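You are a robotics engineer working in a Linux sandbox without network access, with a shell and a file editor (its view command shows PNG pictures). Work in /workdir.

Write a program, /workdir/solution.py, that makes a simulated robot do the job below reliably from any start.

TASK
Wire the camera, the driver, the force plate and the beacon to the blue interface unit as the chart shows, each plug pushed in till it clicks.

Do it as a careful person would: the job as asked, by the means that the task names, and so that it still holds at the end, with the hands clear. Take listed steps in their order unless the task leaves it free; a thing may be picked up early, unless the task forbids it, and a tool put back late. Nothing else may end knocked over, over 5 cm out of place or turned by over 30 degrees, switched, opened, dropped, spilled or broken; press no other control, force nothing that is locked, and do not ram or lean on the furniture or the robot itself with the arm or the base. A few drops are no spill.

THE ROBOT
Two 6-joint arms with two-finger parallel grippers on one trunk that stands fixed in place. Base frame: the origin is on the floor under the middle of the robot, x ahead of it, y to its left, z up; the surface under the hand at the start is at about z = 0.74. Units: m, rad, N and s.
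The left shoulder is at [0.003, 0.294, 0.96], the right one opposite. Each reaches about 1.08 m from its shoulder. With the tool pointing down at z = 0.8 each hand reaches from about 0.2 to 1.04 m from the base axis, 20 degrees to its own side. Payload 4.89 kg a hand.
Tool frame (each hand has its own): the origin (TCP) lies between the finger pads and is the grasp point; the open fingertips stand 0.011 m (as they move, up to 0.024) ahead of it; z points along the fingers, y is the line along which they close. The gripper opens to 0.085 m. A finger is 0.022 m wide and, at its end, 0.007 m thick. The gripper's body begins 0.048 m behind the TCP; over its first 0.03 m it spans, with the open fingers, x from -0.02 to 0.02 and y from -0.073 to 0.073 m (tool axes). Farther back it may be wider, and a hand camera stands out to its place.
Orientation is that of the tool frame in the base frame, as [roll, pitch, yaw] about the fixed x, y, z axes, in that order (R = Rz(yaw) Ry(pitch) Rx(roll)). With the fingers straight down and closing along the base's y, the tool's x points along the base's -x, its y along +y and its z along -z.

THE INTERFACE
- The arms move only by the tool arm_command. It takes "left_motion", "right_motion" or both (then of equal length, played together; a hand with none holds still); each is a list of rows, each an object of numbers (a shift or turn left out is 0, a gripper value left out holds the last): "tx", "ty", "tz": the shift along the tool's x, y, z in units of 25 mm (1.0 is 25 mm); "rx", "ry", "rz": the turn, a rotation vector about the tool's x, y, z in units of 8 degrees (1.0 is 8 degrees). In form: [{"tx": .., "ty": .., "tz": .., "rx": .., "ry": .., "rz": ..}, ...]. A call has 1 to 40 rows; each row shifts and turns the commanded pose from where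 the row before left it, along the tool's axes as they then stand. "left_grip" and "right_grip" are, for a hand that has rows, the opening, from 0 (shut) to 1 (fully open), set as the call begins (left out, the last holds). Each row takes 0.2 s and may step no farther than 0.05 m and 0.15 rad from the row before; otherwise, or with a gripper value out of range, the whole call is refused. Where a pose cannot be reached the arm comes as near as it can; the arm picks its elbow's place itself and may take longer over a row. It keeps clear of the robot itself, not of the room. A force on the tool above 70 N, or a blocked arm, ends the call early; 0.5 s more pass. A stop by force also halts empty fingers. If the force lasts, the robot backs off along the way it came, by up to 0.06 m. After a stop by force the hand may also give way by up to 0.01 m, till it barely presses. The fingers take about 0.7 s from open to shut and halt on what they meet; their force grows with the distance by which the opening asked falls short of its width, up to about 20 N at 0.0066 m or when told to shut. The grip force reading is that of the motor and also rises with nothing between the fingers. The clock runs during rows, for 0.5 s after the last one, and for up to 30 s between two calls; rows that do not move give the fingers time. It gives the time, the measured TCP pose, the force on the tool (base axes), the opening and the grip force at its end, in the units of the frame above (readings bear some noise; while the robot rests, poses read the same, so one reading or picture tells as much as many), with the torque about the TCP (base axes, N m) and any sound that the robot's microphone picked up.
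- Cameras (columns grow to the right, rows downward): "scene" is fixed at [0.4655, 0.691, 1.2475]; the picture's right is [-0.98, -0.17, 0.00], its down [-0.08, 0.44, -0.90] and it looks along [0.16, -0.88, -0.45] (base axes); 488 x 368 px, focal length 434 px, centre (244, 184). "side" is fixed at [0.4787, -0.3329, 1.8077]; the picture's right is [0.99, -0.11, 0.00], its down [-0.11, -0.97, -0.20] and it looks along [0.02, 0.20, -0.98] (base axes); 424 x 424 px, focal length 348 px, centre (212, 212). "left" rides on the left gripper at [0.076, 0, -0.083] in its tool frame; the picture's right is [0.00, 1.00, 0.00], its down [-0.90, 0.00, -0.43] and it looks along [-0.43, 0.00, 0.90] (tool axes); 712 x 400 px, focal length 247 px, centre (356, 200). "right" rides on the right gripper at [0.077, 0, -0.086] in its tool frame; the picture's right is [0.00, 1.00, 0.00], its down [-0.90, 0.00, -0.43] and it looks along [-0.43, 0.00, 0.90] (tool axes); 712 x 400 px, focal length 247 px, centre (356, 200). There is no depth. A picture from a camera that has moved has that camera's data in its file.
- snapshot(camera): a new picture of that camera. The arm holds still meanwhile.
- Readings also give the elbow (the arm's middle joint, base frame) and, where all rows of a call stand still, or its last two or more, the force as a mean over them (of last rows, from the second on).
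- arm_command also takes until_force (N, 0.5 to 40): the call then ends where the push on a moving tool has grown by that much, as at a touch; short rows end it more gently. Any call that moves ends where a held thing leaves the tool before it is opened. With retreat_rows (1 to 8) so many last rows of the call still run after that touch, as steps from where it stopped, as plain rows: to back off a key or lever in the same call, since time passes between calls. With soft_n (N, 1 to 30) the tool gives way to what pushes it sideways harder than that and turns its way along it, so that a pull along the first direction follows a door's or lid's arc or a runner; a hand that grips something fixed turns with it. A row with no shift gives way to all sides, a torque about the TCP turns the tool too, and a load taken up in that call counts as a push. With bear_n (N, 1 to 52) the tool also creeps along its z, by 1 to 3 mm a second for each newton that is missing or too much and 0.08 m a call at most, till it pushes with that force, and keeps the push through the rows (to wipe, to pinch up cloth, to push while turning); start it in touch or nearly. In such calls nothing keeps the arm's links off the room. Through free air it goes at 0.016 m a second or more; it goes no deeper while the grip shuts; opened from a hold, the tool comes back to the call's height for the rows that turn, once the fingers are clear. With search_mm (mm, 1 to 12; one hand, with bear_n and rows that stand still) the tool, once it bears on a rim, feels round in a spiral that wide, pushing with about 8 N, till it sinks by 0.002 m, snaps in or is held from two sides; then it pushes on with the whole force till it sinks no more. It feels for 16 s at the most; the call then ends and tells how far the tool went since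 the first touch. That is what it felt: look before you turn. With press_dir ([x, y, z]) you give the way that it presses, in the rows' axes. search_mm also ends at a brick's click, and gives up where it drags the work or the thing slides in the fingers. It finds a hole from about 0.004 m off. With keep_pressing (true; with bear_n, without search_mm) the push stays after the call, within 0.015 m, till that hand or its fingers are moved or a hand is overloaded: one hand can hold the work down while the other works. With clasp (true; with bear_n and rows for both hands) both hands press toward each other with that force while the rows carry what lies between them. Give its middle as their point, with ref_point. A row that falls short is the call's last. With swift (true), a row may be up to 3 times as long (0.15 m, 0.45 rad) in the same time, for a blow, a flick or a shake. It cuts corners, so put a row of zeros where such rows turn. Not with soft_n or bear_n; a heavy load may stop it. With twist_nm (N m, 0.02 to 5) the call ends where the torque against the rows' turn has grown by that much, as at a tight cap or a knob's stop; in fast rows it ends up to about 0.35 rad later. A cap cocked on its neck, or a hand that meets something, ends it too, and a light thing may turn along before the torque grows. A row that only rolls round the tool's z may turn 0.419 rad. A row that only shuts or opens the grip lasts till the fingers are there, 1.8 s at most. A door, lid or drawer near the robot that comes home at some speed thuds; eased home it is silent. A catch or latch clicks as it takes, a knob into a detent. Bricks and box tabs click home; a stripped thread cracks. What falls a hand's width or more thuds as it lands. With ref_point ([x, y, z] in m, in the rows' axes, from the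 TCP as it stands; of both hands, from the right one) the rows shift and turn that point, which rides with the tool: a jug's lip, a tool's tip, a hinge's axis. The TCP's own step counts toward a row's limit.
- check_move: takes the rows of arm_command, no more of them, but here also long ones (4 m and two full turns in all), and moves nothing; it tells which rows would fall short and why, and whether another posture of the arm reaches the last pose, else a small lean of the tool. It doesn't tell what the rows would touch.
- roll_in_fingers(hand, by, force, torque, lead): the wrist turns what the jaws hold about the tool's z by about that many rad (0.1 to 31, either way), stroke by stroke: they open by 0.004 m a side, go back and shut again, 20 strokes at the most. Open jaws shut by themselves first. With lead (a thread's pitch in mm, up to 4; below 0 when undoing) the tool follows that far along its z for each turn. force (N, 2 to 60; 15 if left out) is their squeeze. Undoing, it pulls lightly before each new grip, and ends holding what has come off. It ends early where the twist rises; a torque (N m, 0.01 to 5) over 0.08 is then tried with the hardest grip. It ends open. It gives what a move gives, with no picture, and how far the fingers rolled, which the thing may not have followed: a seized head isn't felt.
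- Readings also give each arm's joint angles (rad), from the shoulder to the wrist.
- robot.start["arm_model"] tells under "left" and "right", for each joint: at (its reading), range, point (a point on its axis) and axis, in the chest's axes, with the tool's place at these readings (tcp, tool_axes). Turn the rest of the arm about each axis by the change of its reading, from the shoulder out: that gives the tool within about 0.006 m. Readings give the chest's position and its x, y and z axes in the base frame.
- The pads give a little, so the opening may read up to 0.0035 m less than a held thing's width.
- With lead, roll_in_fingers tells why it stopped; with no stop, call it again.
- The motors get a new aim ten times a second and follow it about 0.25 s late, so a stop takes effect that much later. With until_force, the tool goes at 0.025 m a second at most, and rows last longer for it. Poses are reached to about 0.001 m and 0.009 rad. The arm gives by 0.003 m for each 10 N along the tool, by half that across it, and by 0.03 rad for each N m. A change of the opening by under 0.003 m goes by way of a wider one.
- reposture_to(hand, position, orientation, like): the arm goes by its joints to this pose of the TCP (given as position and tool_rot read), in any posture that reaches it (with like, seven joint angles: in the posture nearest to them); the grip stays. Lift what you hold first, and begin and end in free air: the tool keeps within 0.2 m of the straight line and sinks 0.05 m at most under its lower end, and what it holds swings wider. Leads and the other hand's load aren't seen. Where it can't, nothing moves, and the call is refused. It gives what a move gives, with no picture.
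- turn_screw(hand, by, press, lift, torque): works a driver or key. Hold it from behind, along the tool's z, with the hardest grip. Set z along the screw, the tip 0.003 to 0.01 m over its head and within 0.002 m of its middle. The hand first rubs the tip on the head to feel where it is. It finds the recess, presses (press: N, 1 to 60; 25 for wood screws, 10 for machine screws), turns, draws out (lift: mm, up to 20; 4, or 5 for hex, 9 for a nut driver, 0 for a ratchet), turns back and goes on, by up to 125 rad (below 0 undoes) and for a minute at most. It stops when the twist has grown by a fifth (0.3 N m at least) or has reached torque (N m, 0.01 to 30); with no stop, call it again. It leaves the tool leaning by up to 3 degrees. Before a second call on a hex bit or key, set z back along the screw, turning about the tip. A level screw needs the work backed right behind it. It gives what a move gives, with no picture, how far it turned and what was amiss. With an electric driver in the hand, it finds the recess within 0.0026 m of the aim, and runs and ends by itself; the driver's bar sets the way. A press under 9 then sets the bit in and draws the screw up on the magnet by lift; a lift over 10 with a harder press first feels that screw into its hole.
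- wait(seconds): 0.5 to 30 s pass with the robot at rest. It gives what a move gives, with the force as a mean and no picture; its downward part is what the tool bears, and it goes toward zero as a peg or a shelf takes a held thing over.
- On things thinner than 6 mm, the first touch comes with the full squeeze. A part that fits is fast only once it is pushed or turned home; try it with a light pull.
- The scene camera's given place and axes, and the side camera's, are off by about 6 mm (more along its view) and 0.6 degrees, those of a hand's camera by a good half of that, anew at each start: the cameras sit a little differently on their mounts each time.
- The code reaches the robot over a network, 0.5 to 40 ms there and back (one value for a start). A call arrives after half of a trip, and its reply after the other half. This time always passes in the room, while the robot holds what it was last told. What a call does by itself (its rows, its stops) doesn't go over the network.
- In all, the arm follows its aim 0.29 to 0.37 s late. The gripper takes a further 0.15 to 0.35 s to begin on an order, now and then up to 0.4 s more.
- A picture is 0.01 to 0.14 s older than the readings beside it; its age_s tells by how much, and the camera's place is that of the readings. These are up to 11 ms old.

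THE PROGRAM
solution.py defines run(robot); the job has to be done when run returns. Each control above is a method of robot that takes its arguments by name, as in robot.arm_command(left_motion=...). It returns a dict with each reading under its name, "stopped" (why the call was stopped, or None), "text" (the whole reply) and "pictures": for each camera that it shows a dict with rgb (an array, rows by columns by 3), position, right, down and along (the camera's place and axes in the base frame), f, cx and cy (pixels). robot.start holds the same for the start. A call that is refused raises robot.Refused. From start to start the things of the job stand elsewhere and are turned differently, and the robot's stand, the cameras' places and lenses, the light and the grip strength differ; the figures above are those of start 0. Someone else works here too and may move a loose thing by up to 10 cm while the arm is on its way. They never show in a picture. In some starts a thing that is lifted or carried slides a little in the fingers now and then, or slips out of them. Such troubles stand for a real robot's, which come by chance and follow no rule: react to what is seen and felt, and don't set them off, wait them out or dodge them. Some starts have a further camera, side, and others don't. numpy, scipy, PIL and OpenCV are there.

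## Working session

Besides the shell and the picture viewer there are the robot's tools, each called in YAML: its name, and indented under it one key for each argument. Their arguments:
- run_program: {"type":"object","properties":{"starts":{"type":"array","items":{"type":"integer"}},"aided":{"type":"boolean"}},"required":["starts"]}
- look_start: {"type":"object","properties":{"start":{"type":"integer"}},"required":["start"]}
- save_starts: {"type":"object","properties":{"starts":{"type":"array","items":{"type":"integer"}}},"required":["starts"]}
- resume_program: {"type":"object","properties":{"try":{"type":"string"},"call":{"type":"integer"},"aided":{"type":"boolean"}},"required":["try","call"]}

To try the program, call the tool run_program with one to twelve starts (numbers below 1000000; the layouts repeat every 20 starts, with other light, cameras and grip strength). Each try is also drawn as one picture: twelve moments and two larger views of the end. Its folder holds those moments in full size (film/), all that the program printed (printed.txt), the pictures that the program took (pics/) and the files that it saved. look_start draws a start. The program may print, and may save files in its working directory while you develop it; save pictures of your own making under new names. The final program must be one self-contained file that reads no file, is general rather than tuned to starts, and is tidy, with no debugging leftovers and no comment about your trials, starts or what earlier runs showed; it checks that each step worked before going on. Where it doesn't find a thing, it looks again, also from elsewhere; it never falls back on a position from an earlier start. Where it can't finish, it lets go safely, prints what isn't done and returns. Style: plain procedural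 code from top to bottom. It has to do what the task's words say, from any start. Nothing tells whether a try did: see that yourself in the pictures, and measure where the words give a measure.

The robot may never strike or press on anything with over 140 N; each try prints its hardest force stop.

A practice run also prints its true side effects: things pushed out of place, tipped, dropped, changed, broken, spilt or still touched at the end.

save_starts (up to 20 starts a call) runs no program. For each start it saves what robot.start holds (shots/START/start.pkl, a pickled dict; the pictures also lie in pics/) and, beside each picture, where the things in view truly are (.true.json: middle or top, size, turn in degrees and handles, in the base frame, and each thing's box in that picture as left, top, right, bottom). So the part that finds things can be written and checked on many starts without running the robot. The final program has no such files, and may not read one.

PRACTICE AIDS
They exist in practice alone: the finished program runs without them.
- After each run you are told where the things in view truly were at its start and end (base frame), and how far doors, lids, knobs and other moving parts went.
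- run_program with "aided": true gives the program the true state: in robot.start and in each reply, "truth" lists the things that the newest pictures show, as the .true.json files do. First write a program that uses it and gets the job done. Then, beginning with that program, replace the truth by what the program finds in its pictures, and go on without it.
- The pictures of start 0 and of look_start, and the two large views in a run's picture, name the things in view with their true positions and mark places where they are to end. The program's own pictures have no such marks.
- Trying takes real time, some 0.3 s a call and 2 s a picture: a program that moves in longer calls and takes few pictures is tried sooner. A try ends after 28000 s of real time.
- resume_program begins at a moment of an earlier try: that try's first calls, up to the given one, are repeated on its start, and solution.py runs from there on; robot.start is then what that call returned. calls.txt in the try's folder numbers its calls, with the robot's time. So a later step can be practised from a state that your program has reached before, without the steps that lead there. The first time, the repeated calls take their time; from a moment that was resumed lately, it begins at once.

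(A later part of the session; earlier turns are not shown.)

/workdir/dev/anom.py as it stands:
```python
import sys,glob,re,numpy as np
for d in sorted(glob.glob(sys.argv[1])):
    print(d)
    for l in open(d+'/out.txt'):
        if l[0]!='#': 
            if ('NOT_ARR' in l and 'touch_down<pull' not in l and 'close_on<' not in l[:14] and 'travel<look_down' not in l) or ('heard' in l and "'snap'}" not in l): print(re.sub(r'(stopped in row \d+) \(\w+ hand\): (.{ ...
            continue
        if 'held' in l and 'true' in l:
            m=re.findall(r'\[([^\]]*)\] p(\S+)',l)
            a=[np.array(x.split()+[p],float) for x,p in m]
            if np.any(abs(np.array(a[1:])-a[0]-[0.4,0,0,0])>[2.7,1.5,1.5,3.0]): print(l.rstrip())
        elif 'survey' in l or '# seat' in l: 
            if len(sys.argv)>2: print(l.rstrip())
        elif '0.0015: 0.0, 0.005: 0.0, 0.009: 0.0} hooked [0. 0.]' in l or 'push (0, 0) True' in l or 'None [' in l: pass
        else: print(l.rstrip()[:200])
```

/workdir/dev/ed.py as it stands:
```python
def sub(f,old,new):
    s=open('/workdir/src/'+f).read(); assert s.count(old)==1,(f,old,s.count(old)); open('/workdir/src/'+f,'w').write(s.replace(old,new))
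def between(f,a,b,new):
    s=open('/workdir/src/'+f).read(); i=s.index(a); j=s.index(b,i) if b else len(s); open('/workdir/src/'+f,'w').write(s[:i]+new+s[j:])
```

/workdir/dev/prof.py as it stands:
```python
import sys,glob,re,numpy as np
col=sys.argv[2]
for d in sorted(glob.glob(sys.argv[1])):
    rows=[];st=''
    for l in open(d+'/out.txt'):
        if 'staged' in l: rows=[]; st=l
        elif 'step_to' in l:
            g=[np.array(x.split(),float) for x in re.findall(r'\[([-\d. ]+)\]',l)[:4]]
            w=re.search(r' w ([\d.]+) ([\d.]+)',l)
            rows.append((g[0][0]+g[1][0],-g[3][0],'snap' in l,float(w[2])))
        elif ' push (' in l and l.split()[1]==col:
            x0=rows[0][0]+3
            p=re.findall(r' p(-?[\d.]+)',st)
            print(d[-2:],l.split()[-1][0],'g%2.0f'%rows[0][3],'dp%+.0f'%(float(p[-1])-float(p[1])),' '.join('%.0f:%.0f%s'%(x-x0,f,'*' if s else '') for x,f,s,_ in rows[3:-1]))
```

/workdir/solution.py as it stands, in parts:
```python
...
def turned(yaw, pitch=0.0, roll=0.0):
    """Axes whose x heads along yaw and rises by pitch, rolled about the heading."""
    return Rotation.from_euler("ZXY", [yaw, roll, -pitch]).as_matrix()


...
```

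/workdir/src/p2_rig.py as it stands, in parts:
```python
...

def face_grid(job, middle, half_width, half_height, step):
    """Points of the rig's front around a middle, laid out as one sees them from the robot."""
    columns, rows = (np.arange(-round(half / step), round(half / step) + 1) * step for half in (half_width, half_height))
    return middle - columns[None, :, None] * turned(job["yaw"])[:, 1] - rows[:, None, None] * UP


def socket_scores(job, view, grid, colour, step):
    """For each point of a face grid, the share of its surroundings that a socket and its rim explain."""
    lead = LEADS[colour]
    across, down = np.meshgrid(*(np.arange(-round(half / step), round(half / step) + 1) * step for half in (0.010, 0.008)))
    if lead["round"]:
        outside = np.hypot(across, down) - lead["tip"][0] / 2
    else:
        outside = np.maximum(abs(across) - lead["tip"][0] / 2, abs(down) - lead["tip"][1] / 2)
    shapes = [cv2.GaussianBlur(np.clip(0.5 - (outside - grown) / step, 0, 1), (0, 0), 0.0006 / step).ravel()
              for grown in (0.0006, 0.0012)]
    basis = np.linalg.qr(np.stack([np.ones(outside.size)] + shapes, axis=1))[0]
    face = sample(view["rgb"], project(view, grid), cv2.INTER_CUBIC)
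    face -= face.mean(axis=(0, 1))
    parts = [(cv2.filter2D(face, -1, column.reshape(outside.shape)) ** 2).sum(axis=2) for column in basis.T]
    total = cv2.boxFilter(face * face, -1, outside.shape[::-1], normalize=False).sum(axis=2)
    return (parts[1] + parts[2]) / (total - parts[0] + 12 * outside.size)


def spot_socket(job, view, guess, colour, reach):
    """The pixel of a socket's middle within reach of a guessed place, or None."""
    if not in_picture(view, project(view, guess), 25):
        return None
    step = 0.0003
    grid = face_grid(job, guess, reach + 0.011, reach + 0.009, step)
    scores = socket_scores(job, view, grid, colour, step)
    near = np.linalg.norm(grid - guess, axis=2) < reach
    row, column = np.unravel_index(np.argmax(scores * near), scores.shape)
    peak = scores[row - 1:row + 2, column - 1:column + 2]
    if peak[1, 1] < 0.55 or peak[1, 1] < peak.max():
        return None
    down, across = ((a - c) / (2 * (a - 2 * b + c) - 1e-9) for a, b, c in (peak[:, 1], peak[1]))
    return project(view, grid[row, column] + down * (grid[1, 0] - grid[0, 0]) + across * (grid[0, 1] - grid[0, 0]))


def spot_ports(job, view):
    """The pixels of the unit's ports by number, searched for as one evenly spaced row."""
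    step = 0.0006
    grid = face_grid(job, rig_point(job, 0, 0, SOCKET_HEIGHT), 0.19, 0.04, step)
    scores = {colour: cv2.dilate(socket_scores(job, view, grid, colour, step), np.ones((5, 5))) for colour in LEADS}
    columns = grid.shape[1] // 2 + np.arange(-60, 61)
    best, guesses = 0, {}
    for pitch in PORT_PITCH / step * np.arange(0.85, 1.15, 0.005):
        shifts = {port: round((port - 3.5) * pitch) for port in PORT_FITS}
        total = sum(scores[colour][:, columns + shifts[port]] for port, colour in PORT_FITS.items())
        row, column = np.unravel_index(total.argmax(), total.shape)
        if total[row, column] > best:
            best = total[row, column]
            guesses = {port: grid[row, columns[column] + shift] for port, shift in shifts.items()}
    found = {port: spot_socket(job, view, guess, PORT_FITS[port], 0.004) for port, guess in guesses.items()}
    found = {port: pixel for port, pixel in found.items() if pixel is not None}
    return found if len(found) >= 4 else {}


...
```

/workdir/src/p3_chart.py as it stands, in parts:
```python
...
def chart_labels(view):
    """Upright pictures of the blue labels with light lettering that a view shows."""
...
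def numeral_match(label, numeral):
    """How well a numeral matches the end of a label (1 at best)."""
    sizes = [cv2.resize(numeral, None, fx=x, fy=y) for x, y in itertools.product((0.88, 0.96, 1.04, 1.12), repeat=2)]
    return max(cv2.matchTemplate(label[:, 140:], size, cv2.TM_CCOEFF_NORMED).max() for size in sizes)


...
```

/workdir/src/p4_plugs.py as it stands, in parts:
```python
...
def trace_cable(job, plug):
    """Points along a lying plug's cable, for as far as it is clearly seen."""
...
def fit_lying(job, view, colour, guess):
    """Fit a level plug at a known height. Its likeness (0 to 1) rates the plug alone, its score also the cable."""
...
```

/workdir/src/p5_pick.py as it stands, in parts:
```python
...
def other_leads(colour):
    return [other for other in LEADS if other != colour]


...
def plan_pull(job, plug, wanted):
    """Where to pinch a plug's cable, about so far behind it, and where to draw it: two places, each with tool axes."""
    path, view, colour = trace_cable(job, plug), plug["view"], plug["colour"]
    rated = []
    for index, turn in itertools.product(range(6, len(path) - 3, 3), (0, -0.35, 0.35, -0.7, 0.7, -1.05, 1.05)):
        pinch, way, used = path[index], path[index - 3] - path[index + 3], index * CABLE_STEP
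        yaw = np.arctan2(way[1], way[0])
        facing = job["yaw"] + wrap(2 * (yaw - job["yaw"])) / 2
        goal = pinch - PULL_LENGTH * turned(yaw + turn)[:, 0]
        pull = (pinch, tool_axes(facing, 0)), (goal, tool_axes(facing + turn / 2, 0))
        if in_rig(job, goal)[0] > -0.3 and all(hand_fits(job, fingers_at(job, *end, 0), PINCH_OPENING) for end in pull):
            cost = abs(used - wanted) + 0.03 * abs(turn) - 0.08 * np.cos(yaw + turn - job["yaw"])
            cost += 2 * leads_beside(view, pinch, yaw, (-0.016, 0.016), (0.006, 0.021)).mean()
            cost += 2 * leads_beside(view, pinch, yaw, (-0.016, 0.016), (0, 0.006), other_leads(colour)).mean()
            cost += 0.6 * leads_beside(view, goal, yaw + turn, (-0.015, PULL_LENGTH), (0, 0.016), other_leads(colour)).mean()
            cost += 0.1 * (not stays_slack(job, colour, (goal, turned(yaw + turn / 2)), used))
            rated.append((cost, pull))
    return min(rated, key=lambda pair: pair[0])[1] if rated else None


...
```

```bash
cd /workdir && python3 dev/anom.py 'runs/018*' | cut -c1-170; python3 dev/prof.py 'runs/018*' white; sed -n 12,30p runs/018_start65/out.txt | cut -c1-150
```

```text
runs/018_start65
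#     white staged 1 held [-2.6  0.  18.3] p7.8 y0.0 seen [-1.8 -0.  18.2] p8.0 y-0.0 true [ 0.6 -0.  16.3] p12.9 y-1.2 w 0.0159
65 T g37 dp+5 2:2 4:3 4:8 11:5 13:8 16:13 18:18 19:19 19:21 20:26 20:0 20:6 21:11 24:11 26:11 28:11 30:11 32:11* 32:16
65 T g35 dp+0 4:0 5:0 8:0 11:1 16:3 19:4 21:10 24:9 25:9 27:9 29:9 31:9* 32:14
    move_plug<step_to r [ 734.7 -144.2  797.7] e [-0.2 -0.4 -1. ] [-0.1  0.2  0.2]   F [-2.2 -0.1  0.2] w 0.0159 36.9 t 389.6 
    move_plug<step_to r [ 736.7 -144.2  797.7] e [-0.9  0.5  0.6] [-0.1  0.1  0.2]   F [-2.6 -0.4  0.6] w 0.0159 37.0 t 391.2 
    move_plug<step_to r [ 738.7 -144.2  797.7] e [-2.6  0.6  0.6] [-0.2  0.2  0.2]   F [-7.5 -0.4  2.8] w 0.0159 36.7 t 392.9 
    move_plug<step_to r [ 742.7 -144.2  798.1] e [0.3 0.5 1.3] [-0.1 -0.2  0.2]   F [-4.6  0.1  4. ] w 0.0159 36.9 t 394.5 
    move_plug<step_to r [ 746.7 -144.2  798.5] e [-1.7  0.5  1.1] [-0.1 -0.1  0.3]   F [-8.3  0.5  6.2] w 0.0159 36.5 t 396.1 
    move_plug<step_to r [ 750.7 -144.1  799.1] e [-2.4  0.5  0.2] [-0.1  0.   0.2]   F [-12.6   0.2   5.8] w 0.0159 37.1 t 397.7 
    move_plug<step_to r [ 754.7 -144.1  799.7] e [-4.2  0.4 -0.2] [-0.1  0.3  0.2]   F [-17.7  -0.3   5.1] w 0.0159 36.7 t 399.4 
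    move_plug<step_to r [ 756.7 -144.1  800.3] e [-5.7  0.2 -0.7] [-0.   0.5  0.4]   F [-19.    1.9   3.9] w 0.0159 36.6 t 401.0 
    move_plug<step_to r [ 758.7 -144.1  800.7] e [-7.1  0.4 -1.2] [-0.1  0.6  0.3]   F [-21.2   1.    2.3] w 0.0159 36.9 t 402.6 
    move_plug<step_to r [ 760.7 -144.1  800.9] e [-7.9  0.7 -1.9] [-0.2  0.9  0.2]   F [-25.6  -0.9   0.7] w 0.0159 36.9 t 404.2 
    move_plug<step_to r [ 752.5 -144.1  800.9] e [ 0.1  0.5 -2.3] [0.  0.2 0.4]   F [-0.4  2.6 -6.3] w 0.0159 36.3 t 405.9 
    set_grip<push_in r [ 752.5 -144.1  800.9] e [-0.2  0.5 -2.8] [-0.1 -0.1  0.2]   F [-0.2  0.1 -0.2] w 0.0202 0.1 t 408.9 
    set_grip<push_in r [ 752.5 -144.1  800.9] e [-0.2  0.5 -2.8] [-0.1 -0.1  0.2]   F [-0.1  0.2 -0. ] w 0.0156 39.1 t 411.5 
    move_plug<step_to r [ 756.5 -144.1  800.9] e [-4.   0.4 -2.3] [-0.   0.5  0.4]   F [-5.8  2.  -2.1] w 0.0156 38.8 t 413.2 
    move_plug<step_to r [ 758.5 -144.1  800.9] e [-4.8  0.2 -2.2] [-0.   0.6  0.4]   F [-11.    2.1  -2. ] w 0.0156 38.9 t 414.8 
    move_plug<step_to r [ 760.5 -144.1  800.9] e [-4.1  0.2 -2.2] [-0.   0.5  0.4]   F [-10.8   2.1  -1.1] w 0.0156 38.7 t 416.4 
    move_plug<step_to r [ 762.5 -144.1  800.9] e [-3.7  0.3 -2.1] [-0.   0.6  0.4]   F [-10.6   1.8  -1.5] w 0.0156 39.0 t 418.0 
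    move_plug<step_to r [ 764.5 -144.1  800.9] e [-4.2  0.5 -2.1] [-0.1  0.7  0.3]   F [-11.4   1.3  -3.1] w 0.0156 39.1 t 419.7 
    move_plug<step_to r [ 766.5 -144.1  800.6] e [-4.3  0.4 -1.9] [-0.1  0.5  0.3]   F [-10.6   0.7  -1.5] w 0.0156 38.9 t 421.3 
```

```bash
cd /workdir && cat > dev/final.sh <<'E'
#!/bin/sh
cd /workdir && python3 - <<'P'
import glob,ast,re
s=''.join(open(f).read() for f in sorted(glob.glob('src/p*.py'))).rstrip()+'\n'
open('solution.py','w').write(s)
t=ast.parse(s)
names=[n.name for n in t.body if isinstance(n,ast.FunctionDef)]+[x.id for n in t.body if isinstance(n,ast.Assign) for x in n.targets]
print('unused',[n for n in names if len(re.findall(r'\b'+n+r'\b',s))<2],'twice',[n for n in set(names) if names.count(n)>1])
for f in ast.walk(t):
    if isinstance(f,ast.FunctionDef):
        used={n.id for n in ast.walk(f) if isinstance(n,ast.Name) and isinstance(n.ctx,ast.Load)}
        st={n.id for n in ast.walk(f) if isinstance(n,ast.Name) and isinstance(n.ctx,ast.Store)}|{a.arg for a in f.args.args}
        if st-used-{'_'}: print(f.name,st-used-{'_'})
print('long',[(i+1,len(l)) for i,l in enumerate(s.split('\n')) if len(l)>120], len(s.split('\n')))
print(re.findall(r'.*(?:truth|open\(|pickle|print\().*',s))
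P
E
sh dev/final.sh; awk 'length>120{print FILENAME": "$0}' src/p*.py
```

```text
unused [] twice []
socket_scores {'job'}
long [(262, 121), (269, 123), (442, 122), (448, 126), (553, 125), (689, 123), (690, 122), (712, 122), (793, 125), (921, 121)] 1149
['    on_table = (abs(local[..., 0] + 0.15) < 0.14) & (abs(local[..., 1]) < 0.4) & in_the_open(view, pixels)', 'def in_the_open(view, pixels):', '    seen = in_the_open(view, project(view, paths))', '    return in_the_open(view, pixels) & ~overlaid(view, colour, pixels)', '    seen = in_the_open(view, pixels) & steep', '        patches.append((tint > 0.6) & in_the_open(view, pixels))', '        print("Not done: " + "; ".join(undone) + ".")', '        print("All four leads are wired as the chart shows; each plug clicked and sits home.")']
src/p2_rig.py:     columns, rows = (np.arange(-round(half / step), round(half / step) + 1) * step for half in (half_width, half_height))
src/p2_rig.py:     across, down = np.meshgrid(*(np.arange(-round(half / step), round(half / step) + 1) * step for half in (0.010, 0.008)))
src/p3_chart.py:     scores = [{port: numeral_match(label, numeral) for port, numeral in numerals.items()} for label in chart_labels(view)]
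src/p3_chart.py:         totals[ports] = max(sum(score[port] for score, port in zip(scores, order)) for order in itertools.permutations(ports))
src/p4_plugs.py:         hulls.append((part[order], pixels[order], sides[:, ::-1] * [1, -1] / lengths[:, None], np.r_[0, np.cumsum(lengths)]))
src/p4_plugs.py:         fits = [fit_lying(job, view, colour, (core.mean(axis=0) + offset * np.sqrt(spread[-1]) * ways[:, -1], turned(yaw)))
src/p4_plugs.py:                 for offset in offsets for yaw in np.arctan2(ways[1, -1], ways[0, -1]) + np.radians(np.arange(0, 360, 45))]
src/p5_pick.py:     for ahead, shift in ((-0.05, 0), (0.02, 0), (-0.05, 0.13), (-0.05, -0.13), (-0.13, 0), (-0.03, 0.26), (-0.03, -0.26)):
src/p5_pick.py:             cost += 0.6 * leads_beside(view, goal, yaw + turn, (-0.015, PULL_LENGTH), (0, 0.016), other_leads(colour)).mean()
src/p6_insert.py:     """Fit the plug between the fingers, where it may have slid or tipped. Gives its pose in the tool's axes, or None."""
```

```bash
cd /workdir/dev && python3 - <<'E'
from ed import *
sub('p2_rig.py','''def face_grid(job, middle, half_width, half_height, step):
    """Points of the rig's front around a middle, laid out as one sees them from the robot."""
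    columns, rows = (np.arange(-round(half / step), round(half / step) + 1) * step for half in (half_width, half_height))
''','''def both_ways(half, step):
    return np.arange(-round(half / step), round(half / step) + 1) * step


def face_grid(job, middle, half_width, half_height, step):
    """Points of the rig's front around a middle, laid out as one sees them from the robot."""
    columns, rows = both_ways(half_width, step), both_ways(half_height, step)
''')
sub('p2_rig.py','''np.meshgrid(*(np.arange(-round(half / step), round(half / step) + 1) * step for half in (0.010, 0.008)))''','''np.meshgrid(both_ways(0.010, step), both_ways(0.008, step))''')
sub('p2_rig.py','def socket_scores(job, view,','def socket_scores(view,')
sub('p2_rig.py','scores = socket_scores(job, view,','scores = socket_scores(view,')
sub('p2_rig.py','cv2.dilate(socket_scores(job, view,','cv2.dilate(socket_scores(view,')
sub('p3_chart.py','''    scores = [{port: numeral_match(label, numeral) for port, numeral in numerals.items()} for label in chart_labels(view)]
''','''    scores = [{port: numeral_match(label, numeral) for port, numeral in numerals.items()}
              for label in chart_labels(view)]
''')
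sub('p3_chart.py','''in zip(scores, order)) for order in itertools.permutations(ports))
''','''in zip(scores, order))
                            for order in itertools.permutations(ports))
''')
sub('p4_plugs.py','''        hulls.append((part[order], pixels[order], sides[:, ::-1] * [1, -1] / lengths[:, None], np.r_[0, np.cumsum(lengths)]))
''','''        normals = sides[:, ::-1] * [1, -1] / lengths[:, None]
        hulls.append((part[order], pixels[order], normals, np.r_[0, np.cumsum(lengths)]))
''')
sub('p4_plugs.py','''        fits = [fit_lying(job, view, colour, (core.mean(axis=0) + offset * np.sqrt(spread[-1]) * ways[:, -1], turned(yaw)))
                for offset in offsets for yaw in np.arctan2(ways[1, -1], ways[0, -1]) + np.radians(np.arange(0, 360, 45))]
''','''        centres = [core.mean(axis=0) + offset * np.sqrt(spread[-1]) * ways[:, -1] for offset in offsets]
        yaws = np.arctan2(ways[1, -1], ways[0, -1]) + np.radians(np.arange(0, 360, 45))
        fits = [fit_lying(job, view, colour, (centre, turned(yaw))) for centre in centres for yaw in yaws]
''')
sub('p5_pick.py','''    for ahead, shift in ((-0.05, 0), (0.02, 0), (-0.05, 0.13), (-0.05, -0.13), (-0.13, 0), (-0.03, 0.26), (-0.03, -0.26)):
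''','''    for ahead, shift in ((-0.05, 0), (0.02, 0), (-0.05, 0.13), (-0.05, -0.13),
                         (-0.13, 0), (-0.03, 0.26), (-0.03, -0.26)):
''')
sub('p5_pick.py','''    path, view, colour = trace_cable(job, plug), plug["view"], plug["colour"]
    rated = []
''','''    path, view, colour = trace_cable(job, plug), plug["view"], plug["colour"]
    others, rated = other_leads(colour), []
''')
sub('p5_pick.py','(0, 0.006), other_leads(colour)).mean()','(0, 0.006), others).mean()')
sub('p5_pick.py','(0, 0.016), other_leads(colour)).mean()','(0, 0.016), others).mean()')
sub('p6_insert.py','''"""Fit the plug between the fingers, where it may have slid or tipped. Gives its pose in the tool's axes, or None."""''','''"""Fit the held plug, which may have slid or tipped. Gives its pose in the tool's axes, or None."""''')
E
cd .. && sh dev/final.sh | cut -c1-200 | head -3; cp solution.py dev/final_v1.py
```

```text
unused [] twice []
long [] 1158
['    on_table = (abs(local[..., 0] + 0.15) < 0.14) & (abs(local[..., 1]) < 0.4) & in_the_open(view, pixels)', 'def in_the_open(view, pixels):', '    seen = in_the_open(view, project(view, paths))', '
```

run_program:
  starts: [1200,1201,1202,1203,1204,1205,1206,1207,1208,1209]

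```text
start 1200: the program ran to its end; ended at 681 s after 396 calls; force stops 0; side effects: none; picture: runs/019_start1200/film.png
truly, at the start (base frame, m): black lead middle [0.562, 0.2, 0.743]; black lead plug middle [0.696, 0.215, 0.747], turned -111.0 degrees; black lead plug middle [0.651, 0.099, 0.747], turned -111.0 degrees; green lead middle [0.54, -0.031, 0.743]; green lead plug middle [0.673, -0.002, 0.748], turned -105.0 degrees; green lead plug middle [0.641, -0.122, 0.748], turned -105.0 degrees; white lead middle [0.562, -0.296, 0.744]; white lead plug middle [0.696, -0.343, 0.748], turned -84.0 degrees; white lead plug middle [0.685, -0.218, 0.748], turned -84.0 degrees; orange lead middle [0.558, -0.316, 0.743]; orange lead plug middle [0.656, -0.414, 0.747], turned -110.0 degrees; orange lead plug middle [0.688, -0.295, 0.747], turned -106.0 degrees
truly, at the end (base frame, m): black lead middle [0.666, 0.037, 0.762]; black lead plug middle [0.765, 0.175, 0.78], turned -90.0 degrees; black lead plug middle [0.766, -0.099, 0.78], turned -90.0 degrees; green lead middle [0.656, -0.037, 0.758]; green lead plug middle [0.767, 0.065, 0.78], turned -90.0 degrees; green lead plug middle [0.767, -0.146, 0.78], turned -90.0 degrees; white lead middle [0.655, -0.3, 0.759]; white lead plug middle [0.776, -0.405, 0.78], turned -90.0 degrees; white lead plug middle [0.776, -0.193, 0.78], turned -90.0 degrees; orange lead middle [0.658, -0.398, 0.758]; orange lead plug middle [0.766, -0.515, 0.78], turned -90.0 degrees; orange lead plug middle [0.766, -0.287, 0.78], turned -90.0 degrees; gripper thumb middle [0.583, 0.51, 0.789], turned -90.0 degrees; gripper finger middle [0.591, 0.57, 0.789], turned -90.0 degrees; thumb nut middle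 [0.647, 0.43, 0.751], turned -90.0 degrees; thumb nut middle [0.709, 0.43, 0.751], turned -90.0 degrees
All four leads are wired as the chart shows; each plug clicked and sits home.

start 1201: the program ran to its end; ended at 679 s after 375 calls; force stops 0; side effects: none; picture: runs/019_start1201/film.png
truly, at the start (base frame, m): black lead middle [0.51, 0.141, 0.743]; black lead plug middle [0.591, 0.249, 0.747], turned -64.0 degrees; black lead plug middle [0.644, 0.137, 0.747], turned -64.0 degrees; green lead middle [0.511, -0.083, 0.744]; green lead plug middle [0.647, -0.085, 0.748], turned -118.0 degrees; green lead plug middle [0.59, -0.195, 0.748], turned -119.0 degrees; white lead middle [0.522, -0.193, 0.743]; white lead plug middle [0.652, -0.255, 0.748], turned -91.0 degrees; white lead plug middle [0.65, -0.131, 0.748], turned -92.0 degrees; orange lead middle [0.515, -0.394, 0.743]; orange lead plug middle [0.616, -0.484, 0.747], turned -104.0 degrees; orange lead plug middle [0.646, -0.364, 0.747], turned -104.0 degrees; thumb nut middle [0.647, 0.48, 0.751], turned -90.0 degrees; thumb nut middle [0.709, 0.48, 0.751], turned -90.0 degrees; thumb nut middle [0.771, 0.48, 0.751], turned -90.0 degrees; gripper thumb middle [0.583, 0.56, 0.789], turned -90.0 degrees
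truly, at the end (base frame, m): black lead middle [0.667, 0.088, 0.758]; black lead plug middle [0.765, 0.225, 0.78], turned -90.0 degrees; black lead plug middle [0.765, -0.049, 0.78], turned -90.0 degrees; green lead middle [0.655, 0.01, 0.759]; green lead plug middle [0.767, 0.115, 0.78], turned -90.0 degrees; green lead plug middle [0.767, -0.096, 0.78], turned -90.0 degrees; white lead middle [0.656, -0.249, 0.757]; white lead plug middle [0.776, -0.355, 0.78], turned -90.0 degrees; white lead plug middle [0.776, -0.143, 0.78], turned -90.0 degrees; orange lead middle [0.657, -0.352, 0.759]; orange lead plug middle [0.766, -0.465, 0.78], turned -90.0 degrees; orange lead plug middle [0.766, -0.237, 0.78], turned -90.0 degrees
All four leads are wired as the chart shows; each plug clicked and sits home.

start 1202: the program ran to its end; ended at 641 s after 362 calls; force stops 0; side effects: none; picture: runs/019_start1202/film.png
truly, at the start (base frame, m): black lead middle [0.302, 0.163, 0.74]; black lead plug middle [0.417, 0.232, 0.747], turned -87.0 degrees; black lead plug middle [0.424, 0.108, 0.747], turned -87.0 degrees; green lead middle [0.392, -0.036, 0.743]; green lead plug middle [0.513, 0.026, 0.748], turned -90.0 degrees; green lead plug middle [0.513, -0.098, 0.748], turned -90.0 degrees; white lead middle [0.368, -0.261, 0.743]; white lead plug middle [0.512, -0.266, 0.748], turned -66.0 degrees; white lead plug middle [0.463, -0.152, 0.748], turned -66.0 degrees; orange lead middle [0.356, -0.46, 0.743]; orange lead plug middle [0.482, -0.508, 0.747], turned -84.0 degrees; orange lead plug middle [0.469, -0.385, 0.747], turned -84.0 degrees; wiring chart middle [0.861, -0.041, 0.873], turned -90.0 degrees
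truly, at the end (base frame, m): black lead middle [0.515, 0.088, 0.762]; black lead plug middle [0.615, 0.225, 0.78], turned -90.0 degrees; black lead plug middle [0.615, -0.049, 0.78], turned -91.0 degrees; green lead middle [0.506, 0.013, 0.758]; green lead plug middle [0.617, 0.115, 0.78], turned -90.0 degrees; green lead plug middle [0.618, -0.096, 0.78], turned -90.0 degrees; white lead middle [0.506, -0.25, 0.758]; white lead plug middle [0.626, -0.355, 0.78], turned -90.0 degrees; white lead plug middle [0.626, -0.143, 0.78], turned -90.0 degrees; orange lead middle [0.507, -0.352, 0.759]; orange lead plug middle [0.616, -0.465, 0.78], turned -90.0 degrees; orange lead plug middle [0.616, -0.237, 0.78], turned -90.0 degrees
All four leads are wired as the chart shows; each plug clicked and sits home.

start 1203: the program ran to its end; ended at 652 s after 371 calls; force stops 0; side effects: none; picture: runs/019_start1203/film.png
truly, at the start (base frame, m): black lead middle [0.343, 0.135, 0.743]; black lead plug middle [0.43, 0.237, 0.747], turned -68.0 degrees; black lead plug middle [0.477, 0.122, 0.747], turned -68.0 degrees; green lead middle [0.409, -0.103, 0.743]; green lead plug middle [0.497, 0.0, 0.748], turned -68.0 degrees; green lead plug middle [0.545, -0.114, 0.748], turned -67.0 degrees; white lead middle [0.406, -0.246, 0.743]; white lead plug middle [0.541, -0.296, 0.748], turned -85.0 degrees; white lead plug middle [0.53, -0.173, 0.748], turned -85.0 degrees; orange lead middle [0.375, -0.429, 0.743]; orange lead plug middle [0.502, -0.475, 0.747], turned -82.0 degrees; orange lead plug middle [0.486, -0.352, 0.747], turned -82.0 degrees
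truly, at the end (base frame, m): black lead middle [0.517, 0.089, 0.758]; black lead plug middle [0.615, 0.225, 0.78], turned -90.0 degrees; black lead plug middle [0.615, -0.049, 0.78], turned -90.0 degrees; green lead middle [0.505, 0.009, 0.759]; green lead plug middle [0.617, 0.115, 0.78], turned -90.0 degrees; green lead plug middle [0.617, -0.096, 0.78], turned -90.0 degrees; white lead middle [0.506, -0.248, 0.758]; white lead plug middle [0.626, -0.355, 0.78], turned -90.0 degrees; white lead plug middle [0.626, -0.143, 0.78], turned -90.0 degrees; orange lead middle [0.507, -0.352, 0.759]; orange lead plug middle [0.616, -0.465, 0.78], turned -90.0 degrees; orange lead plug middle [0.616, -0.237, 0.78], turned -90.0 degrees; gripper thumb middle [0.433, 0.56, 0.789], turned -90.0 degrees; gripper finger middle [0.441, 0.62, 0.789], turned -90.0 degrees; thumb nut middle [0.621, 0.48, 0.751], turned -90.0 degrees; palm plate middle [0.618, 0.618, 0.753], turned -78.0 degrees
All four leads are wired as the chart shows; each plug clicked and sits home.

start 1204: the program ran to its end; ended at 648 s after 364 calls; force stops 0; side effects: none; picture: runs/019_start1204/film.png
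truly, at the start (base frame, m): black lead middle [0.45, -0.016, 0.743]; black lead plug middle [0.541, 0.083, 0.747], turned -70.0 degrees; black lead plug middle [0.583, -0.033, 0.747], turned -70.0 degrees; green lead middle [0.409, -0.141, 0.744]; green lead plug middle [0.486, -0.028, 0.748], turned -60.0 degrees; green lead plug middle [0.546, -0.136, 0.748], turned -61.0 degrees; white lead middle [0.442, -0.35, 0.743]; white lead plug middle [0.579, -0.393, 0.748], turned -82.0 degrees; white lead plug middle [0.562, -0.27, 0.748], turned -82.0 degrees; orange lead middle [0.362, -0.405, 0.744]; orange lead plug middle [0.495, -0.426, 0.747], turned -72.0 degrees; orange lead plug middle [0.457, -0.31, 0.747], turned -70.0 degrees; wiring chart middle [0.867, -0.075, 0.873], turned -92.0 degrees
truly, at the end (base frame, m): black lead middle [0.517, 0.036, 0.758]; black lead plug middle [0.615, 0.175, 0.78], turned -90.0 degrees; black lead plug middle [0.615, -0.099, 0.78], turned -90.0 degrees; green lead middle [0.505, -0.041, 0.759]; green lead plug middle [0.617, 0.065, 0.78], turned -90.0 degrees; green lead plug middle [0.617, -0.146, 0.78], turned -90.0 degrees; white lead middle [0.506, -0.3, 0.758]; white lead plug middle [0.626, -0.405, 0.78], turned -90.0 degrees; white lead plug middle [0.626, -0.193, 0.78], turned -90.0 degrees; orange lead middle [0.507, -0.399, 0.759]; orange lead plug middle [0.616, -0.515, 0.78], turned -90.0 degrees; orange lead plug middle [0.616, -0.287, 0.78], turned -90.0 degrees; thumb nut middle [0.497, 0.43, 0.751], turned -90.0 degrees; thumb nut middle [0.559, 0.43, 0.751], turned -90.0 degrees; thumb nut middle [0.621, 0.43, 0.751], turned -90.0 degrees
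All four leads are wired as the chart shows; each plug clicked and sits home.

start 1205: the program ran to its end; ended at 654 s after 378 calls; force stops 0; side effects: none; picture: runs/019_start1205/film.png
truly, at the start (base frame, m): black lead middle [0.527, 0.168, 0.743]; black lead plug middle [0.65, 0.225, 0.747], turned -93.0 degrees; black lead plug middle [0.644, 0.101, 0.747], turned -93.0 degrees; green lead middle [0.599, -0.04, 0.744]; green lead plug middle [0.724, 0.023, 0.748], turned -89.0 degrees; green lead plug middle [0.718, -0.102, 0.748], turned -91.0 degrees; white lead middle [0.574, -0.159, 0.744]; white lead plug middle [0.66, -0.273, 0.748], turned -119.0 degrees; white lead plug middle [0.719, -0.167, 0.748], turned -114.0 degrees; orange lead middle [0.588, -0.459, 0.743]; orange lead plug middle [0.722, -0.46, 0.747], turned -63.0 degrees; orange lead plug middle [0.666, -0.35, 0.747], turned -63.0 degrees
truly, at the end (base frame, m): black lead middle [0.666, 0.088, 0.759]; black lead plug middle [0.765, 0.225, 0.78], turned -90.0 degrees; black lead plug middle [0.765, -0.049, 0.78], turned -91.0 degrees; green lead middle [0.661, -0.011, 0.758]; green lead plug middle [0.767, 0.115, 0.78], turned -90.0 degrees; green lead plug middle [0.767, -0.097, 0.78], turned -90.0 degrees; white lead middle [0.673, -0.213, 0.759]; white lead plug middle [0.776, -0.355, 0.78], turned -90.0 degrees; white lead plug middle [0.776, -0.143, 0.78], turned -90.0 degrees; orange lead middle [0.657, -0.352, 0.758]; orange lead plug middle [0.766, -0.465, 0.78], turned -90.0 degrees; orange lead plug middle [0.766, -0.238, 0.78], turned -90.0 degrees; gripper thumb middle [0.583, 0.56, 0.789], turned -90.0 degrees; gripper finger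 middle [0.591, 0.62, 0.789], turned -90.0 degrees; thumb nut middle [0.647, 0.48, 0.751], turned -90.0 degrees; thumb nut middle [0.709, 0.48, 0.751], turned -90.0 degrees
All four leads are wired as the chart shows; each plug clicked and sits home.

start 1206: the program ran to its end; ended at 649 s after 365 calls; force stops 0; side effects: none; picture: runs/019_start1206/film.png
truly, at the start (base frame, m): black lead middle [0.489, -0.006, 0.743]; black lead plug middle [0.606, 0.059, 0.747], turned -89.0 degrees; black lead plug middle [0.61, -0.065, 0.747], turned -88.0 degrees; green lead middle [0.399, -0.133, 0.743]; green lead plug middle [0.528, -0.09, 0.748], turned -99.0 degrees; green lead plug middle [0.509, -0.213, 0.748], turned -99.0 degrees; white lead middle [0.457, -0.344, 0.744]; white lead plug middle [0.572, -0.429, 0.748], turned -100.0 degrees; white lead plug middle [0.597, -0.308, 0.748], turned -101.0 degrees; orange lead middle [0.483, -0.476, 0.743]; orange lead plug middle [0.55, -0.59, 0.747], turned -122.0 degrees; orange lead plug middle [0.619, -0.487, 0.747], turned -124.0 degrees
truly, at the end (base frame, m): black lead middle [0.565, -0.009, 0.758]; black lead plug middle [0.665, 0.125, 0.78], turned -90.0 degrees; black lead plug middle [0.665, -0.148, 0.78], turned -94.0 degrees; green lead middle [0.555, -0.09, 0.759]; green lead plug middle [0.667, 0.015, 0.78], turned -90.0 degrees; green lead plug middle [0.667, -0.196, 0.78], turned -90.0 degrees; white lead middle [0.555, -0.348, 0.758]; white lead plug middle [0.676, -0.455, 0.78], turned -90.0 degrees; white lead plug middle [0.676, -0.243, 0.78], turned -90.0 degrees; orange lead middle [0.557, -0.45, 0.759]; orange lead plug middle [0.666, -0.565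, 0.78], turned -90.0 degrees; orange lead plug middle [0.666, -0.337, 0.78], turned -90.0 degrees; gripper thumb middle [0.483, 0.46, 0.789], turned -90.0 degrees; gripper finger middle [0.491, 0.52, 0.789], turned -90.0 degrees; thumb nut middle [0.547, 0.38, 0.751], turned -90.0 degrees; thumb nut middle [0.609, 0.38, 0.751], turned -90.0 degrees
All four leads are wired as the chart shows; each plug clicked and sits home.

start 1207: the program ran to its end; ended at 746 s after 403 calls; force stops 0; side effects: none; picture: runs/019_start1207/film.png
truly, at the start (base frame, m): black lead middle [0.483, 0.03, 0.744]; black lead plug middle [0.573, 0.128, 0.747], turned -65.0 degrees; black lead plug middle [0.618, 0.016, 0.747], turned -70.0 degrees; green lead middle [0.514, 0.055, 0.744]; green lead plug middle [0.648, 0.08, 0.748], turned -106.0 degrees; green lead plug middle [0.611, -0.039, 0.748], turned -105.0 degrees; white lead middle [0.468, -0.142, 0.743]; white lead plug middle [0.558, -0.254, 0.748], turned -116.0 degrees; white lead plug middle [0.612, -0.143, 0.748], turned -116.0 degrees; orange lead middle [0.509, -0.45, 0.743]; orange lead plug middle [0.615, -0.533, 0.747], turned -101.0 degrees; orange lead plug middle [0.638, -0.411, 0.747], turned -101.0 degrees; wiring chart middle [0.961, -0.074, 0.873], turned -90.0 degrees; thumb nut middle [0.597, 0.48, 0.751], turned -90.0 degrees; thumb nut middle [0.659, 0.48, 0.751], turned -90.0 degrees
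truly, at the end (base frame, m): black lead middle [0.616, 0.088, 0.758]; black lead plug middle [0.715, 0.225, 0.78], turned -89.0 degrees; black lead plug middle [0.715, -0.049, 0.78], turned -90.0 degrees; green lead middle [0.605, 0.01, 0.759]; green lead plug middle [0.717, 0.115, 0.78], turned -90.0 degrees; green lead plug middle [0.718, -0.096, 0.78], turned -90.0 degrees; white lead middle [0.605, -0.25, 0.758]; white lead plug middle [0.726, -0.355, 0.78], turned -90.0 degrees; white lead plug middle [0.726, -0.143, 0.78], turned -90.0 degrees; orange lead middle [0.608, -0.35, 0.759]; orange lead plug middle [0.716, -0.465, 0.78], turned -90.0 degrees; orange lead plug middle [0.716, -0.237, 0.78], turned -90.0 degrees
All four leads are wired as the chart shows; each plug clicked and sits home.

start 1208: the program ran to its end; ended at 656 s after 375 calls; force stops 0; side effects: none; picture: runs/019_start1208/film.png
truly, at the start (base frame, m): black lead middle [0.521, 0.131, 0.743]; black lead plug middle [0.65, 0.167, 0.747], turned -102.0 degrees; black lead plug middle [0.625, 0.046, 0.747], turned -102.0 degrees; green lead middle [0.551, -0.099, 0.743]; green lead plug middle [0.657, -0.013, 0.748], turned -78.0 degrees; green lead plug middle [0.682, -0.135, 0.748], turned -78.0 degrees; white lead middle [0.487, -0.237, 0.743]; white lead plug middle [0.585, -0.341, 0.748], turned -107.0 degrees; white lead plug middle [0.631, -0.224, 0.748], turned -111.0 degrees; orange lead middle [0.447, -0.345, 0.744]; orange lead plug middle [0.567, -0.417, 0.747], turned -96.0 degrees; orange lead plug middle [0.564, -0.287, 0.747], turned -94.0 degrees; thumb nut middle [0.597, 0.43, 0.751], turned -90.0 degrees; thumb nut middle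 [0.659, 0.43, 0.751], turned -90.0 degrees
truly, at the end (base frame, m): black lead middle [0.616, 0.038, 0.761]; black lead plug middle [0.715, 0.175, 0.779], turned -89.0 degrees; black lead plug middle [0.716, -0.099, 0.78], turned -90.0 degrees; green lead middle [0.605, -0.042, 0.758]; green lead plug middle [0.717, 0.066, 0.78], turned -90.0 degrees; green lead plug middle [0.718, -0.146, 0.78], turned -90.0 degrees; white lead middle [0.605, -0.3, 0.758]; white lead plug middle [0.726, -0.405, 0.78], turned -90.0 degrees; white lead plug middle [0.726, -0.193, 0.78], turned -90.0 degrees; orange lead middle [0.607, -0.399, 0.759]; orange lead plug middle [0.716, -0.515, 0.78], turned -90.0 degrees; orange lead plug middle [0.716, -0.287, 0.78], turned -90.0 degrees; gripper thumb middle [0.533, 0.51, 0.789], turned -90.0 degrees; thumb nut middle [0.597, 0.43, 0.751], turned -90.0 degrees
All four leads are wired as the chart shows; each plug clicked and sits home.

start 1209: the program ran to its end; ended at 668 s after 365 calls; force stops 0; side effects: none; picture: runs/019_start1209/film.png
truly, at the start (base frame, m): black lead middle [0.533, 0.161, 0.743]; black lead plug middle [0.63, 0.254, 0.747], turned -74.0 degrees; black lead plug middle [0.665, 0.135, 0.747], turned -73.0 degrees; green lead middle [0.538, 0.0, 0.743]; green lead plug middle [0.674, 0.007, 0.748], turned -114.0 degrees; green lead plug middle [0.623, -0.106, 0.748], turned -114.0 degrees; white lead middle [0.483, -0.21, 0.743]; white lead plug middle [0.599, -0.295, 0.748], turned -101.0 degrees; white lead plug middle [0.623, -0.174, 0.748], turned -101.0 degrees; orange lead middle [0.485, -0.449, 0.743]; orange lead plug middle [0.609, -0.503, 0.747],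 turned -86.0 degrees; orange lead plug middle [0.601, -0.379, 0.747], turned -86.0 degrees
truly, at the end (base frame, m): black lead middle [0.615, 0.087, 0.762]; black lead plug middle [0.715, 0.225, 0.78], turned -90.0 degrees; black lead plug middle [0.715, -0.049, 0.78], turned -90.0 degrees; green lead middle [0.606, 0.013, 0.758]; green lead plug middle [0.717, 0.115, 0.78], turned -90.0 degrees; green lead plug middle [0.718, -0.096, 0.78], turned -90.0 degrees; white lead middle [0.606, -0.25, 0.758]; white lead plug middle [0.726, -0.355, 0.78], turned -90.0 degrees; white lead plug middle [0.726, -0.143, 0.78], turned -90.0 degrees; orange lead middle [0.607, -0.352, 0.759]; orange lead plug middle [0.716, -0.465, 0.78], turned -90.0 degrees; orange lead plug middle [0.716, -0.237, 0.78], turned -90.0 degrees; gripper thumb middle [0.533, 0.56, 0.789], turned -90.0 degrees; thumb nut middle [0.597, 0.48, 0.751], turned -90.0 degrees; gripper finger middle [0.541, 0.62, 0.789], turned -90.0 degrees; thumb nut middle [0.659, 0.48, 0.751], turned -90.0 degrees
All four leads are wired as the chart shows; each plug clicked and sits home.
```

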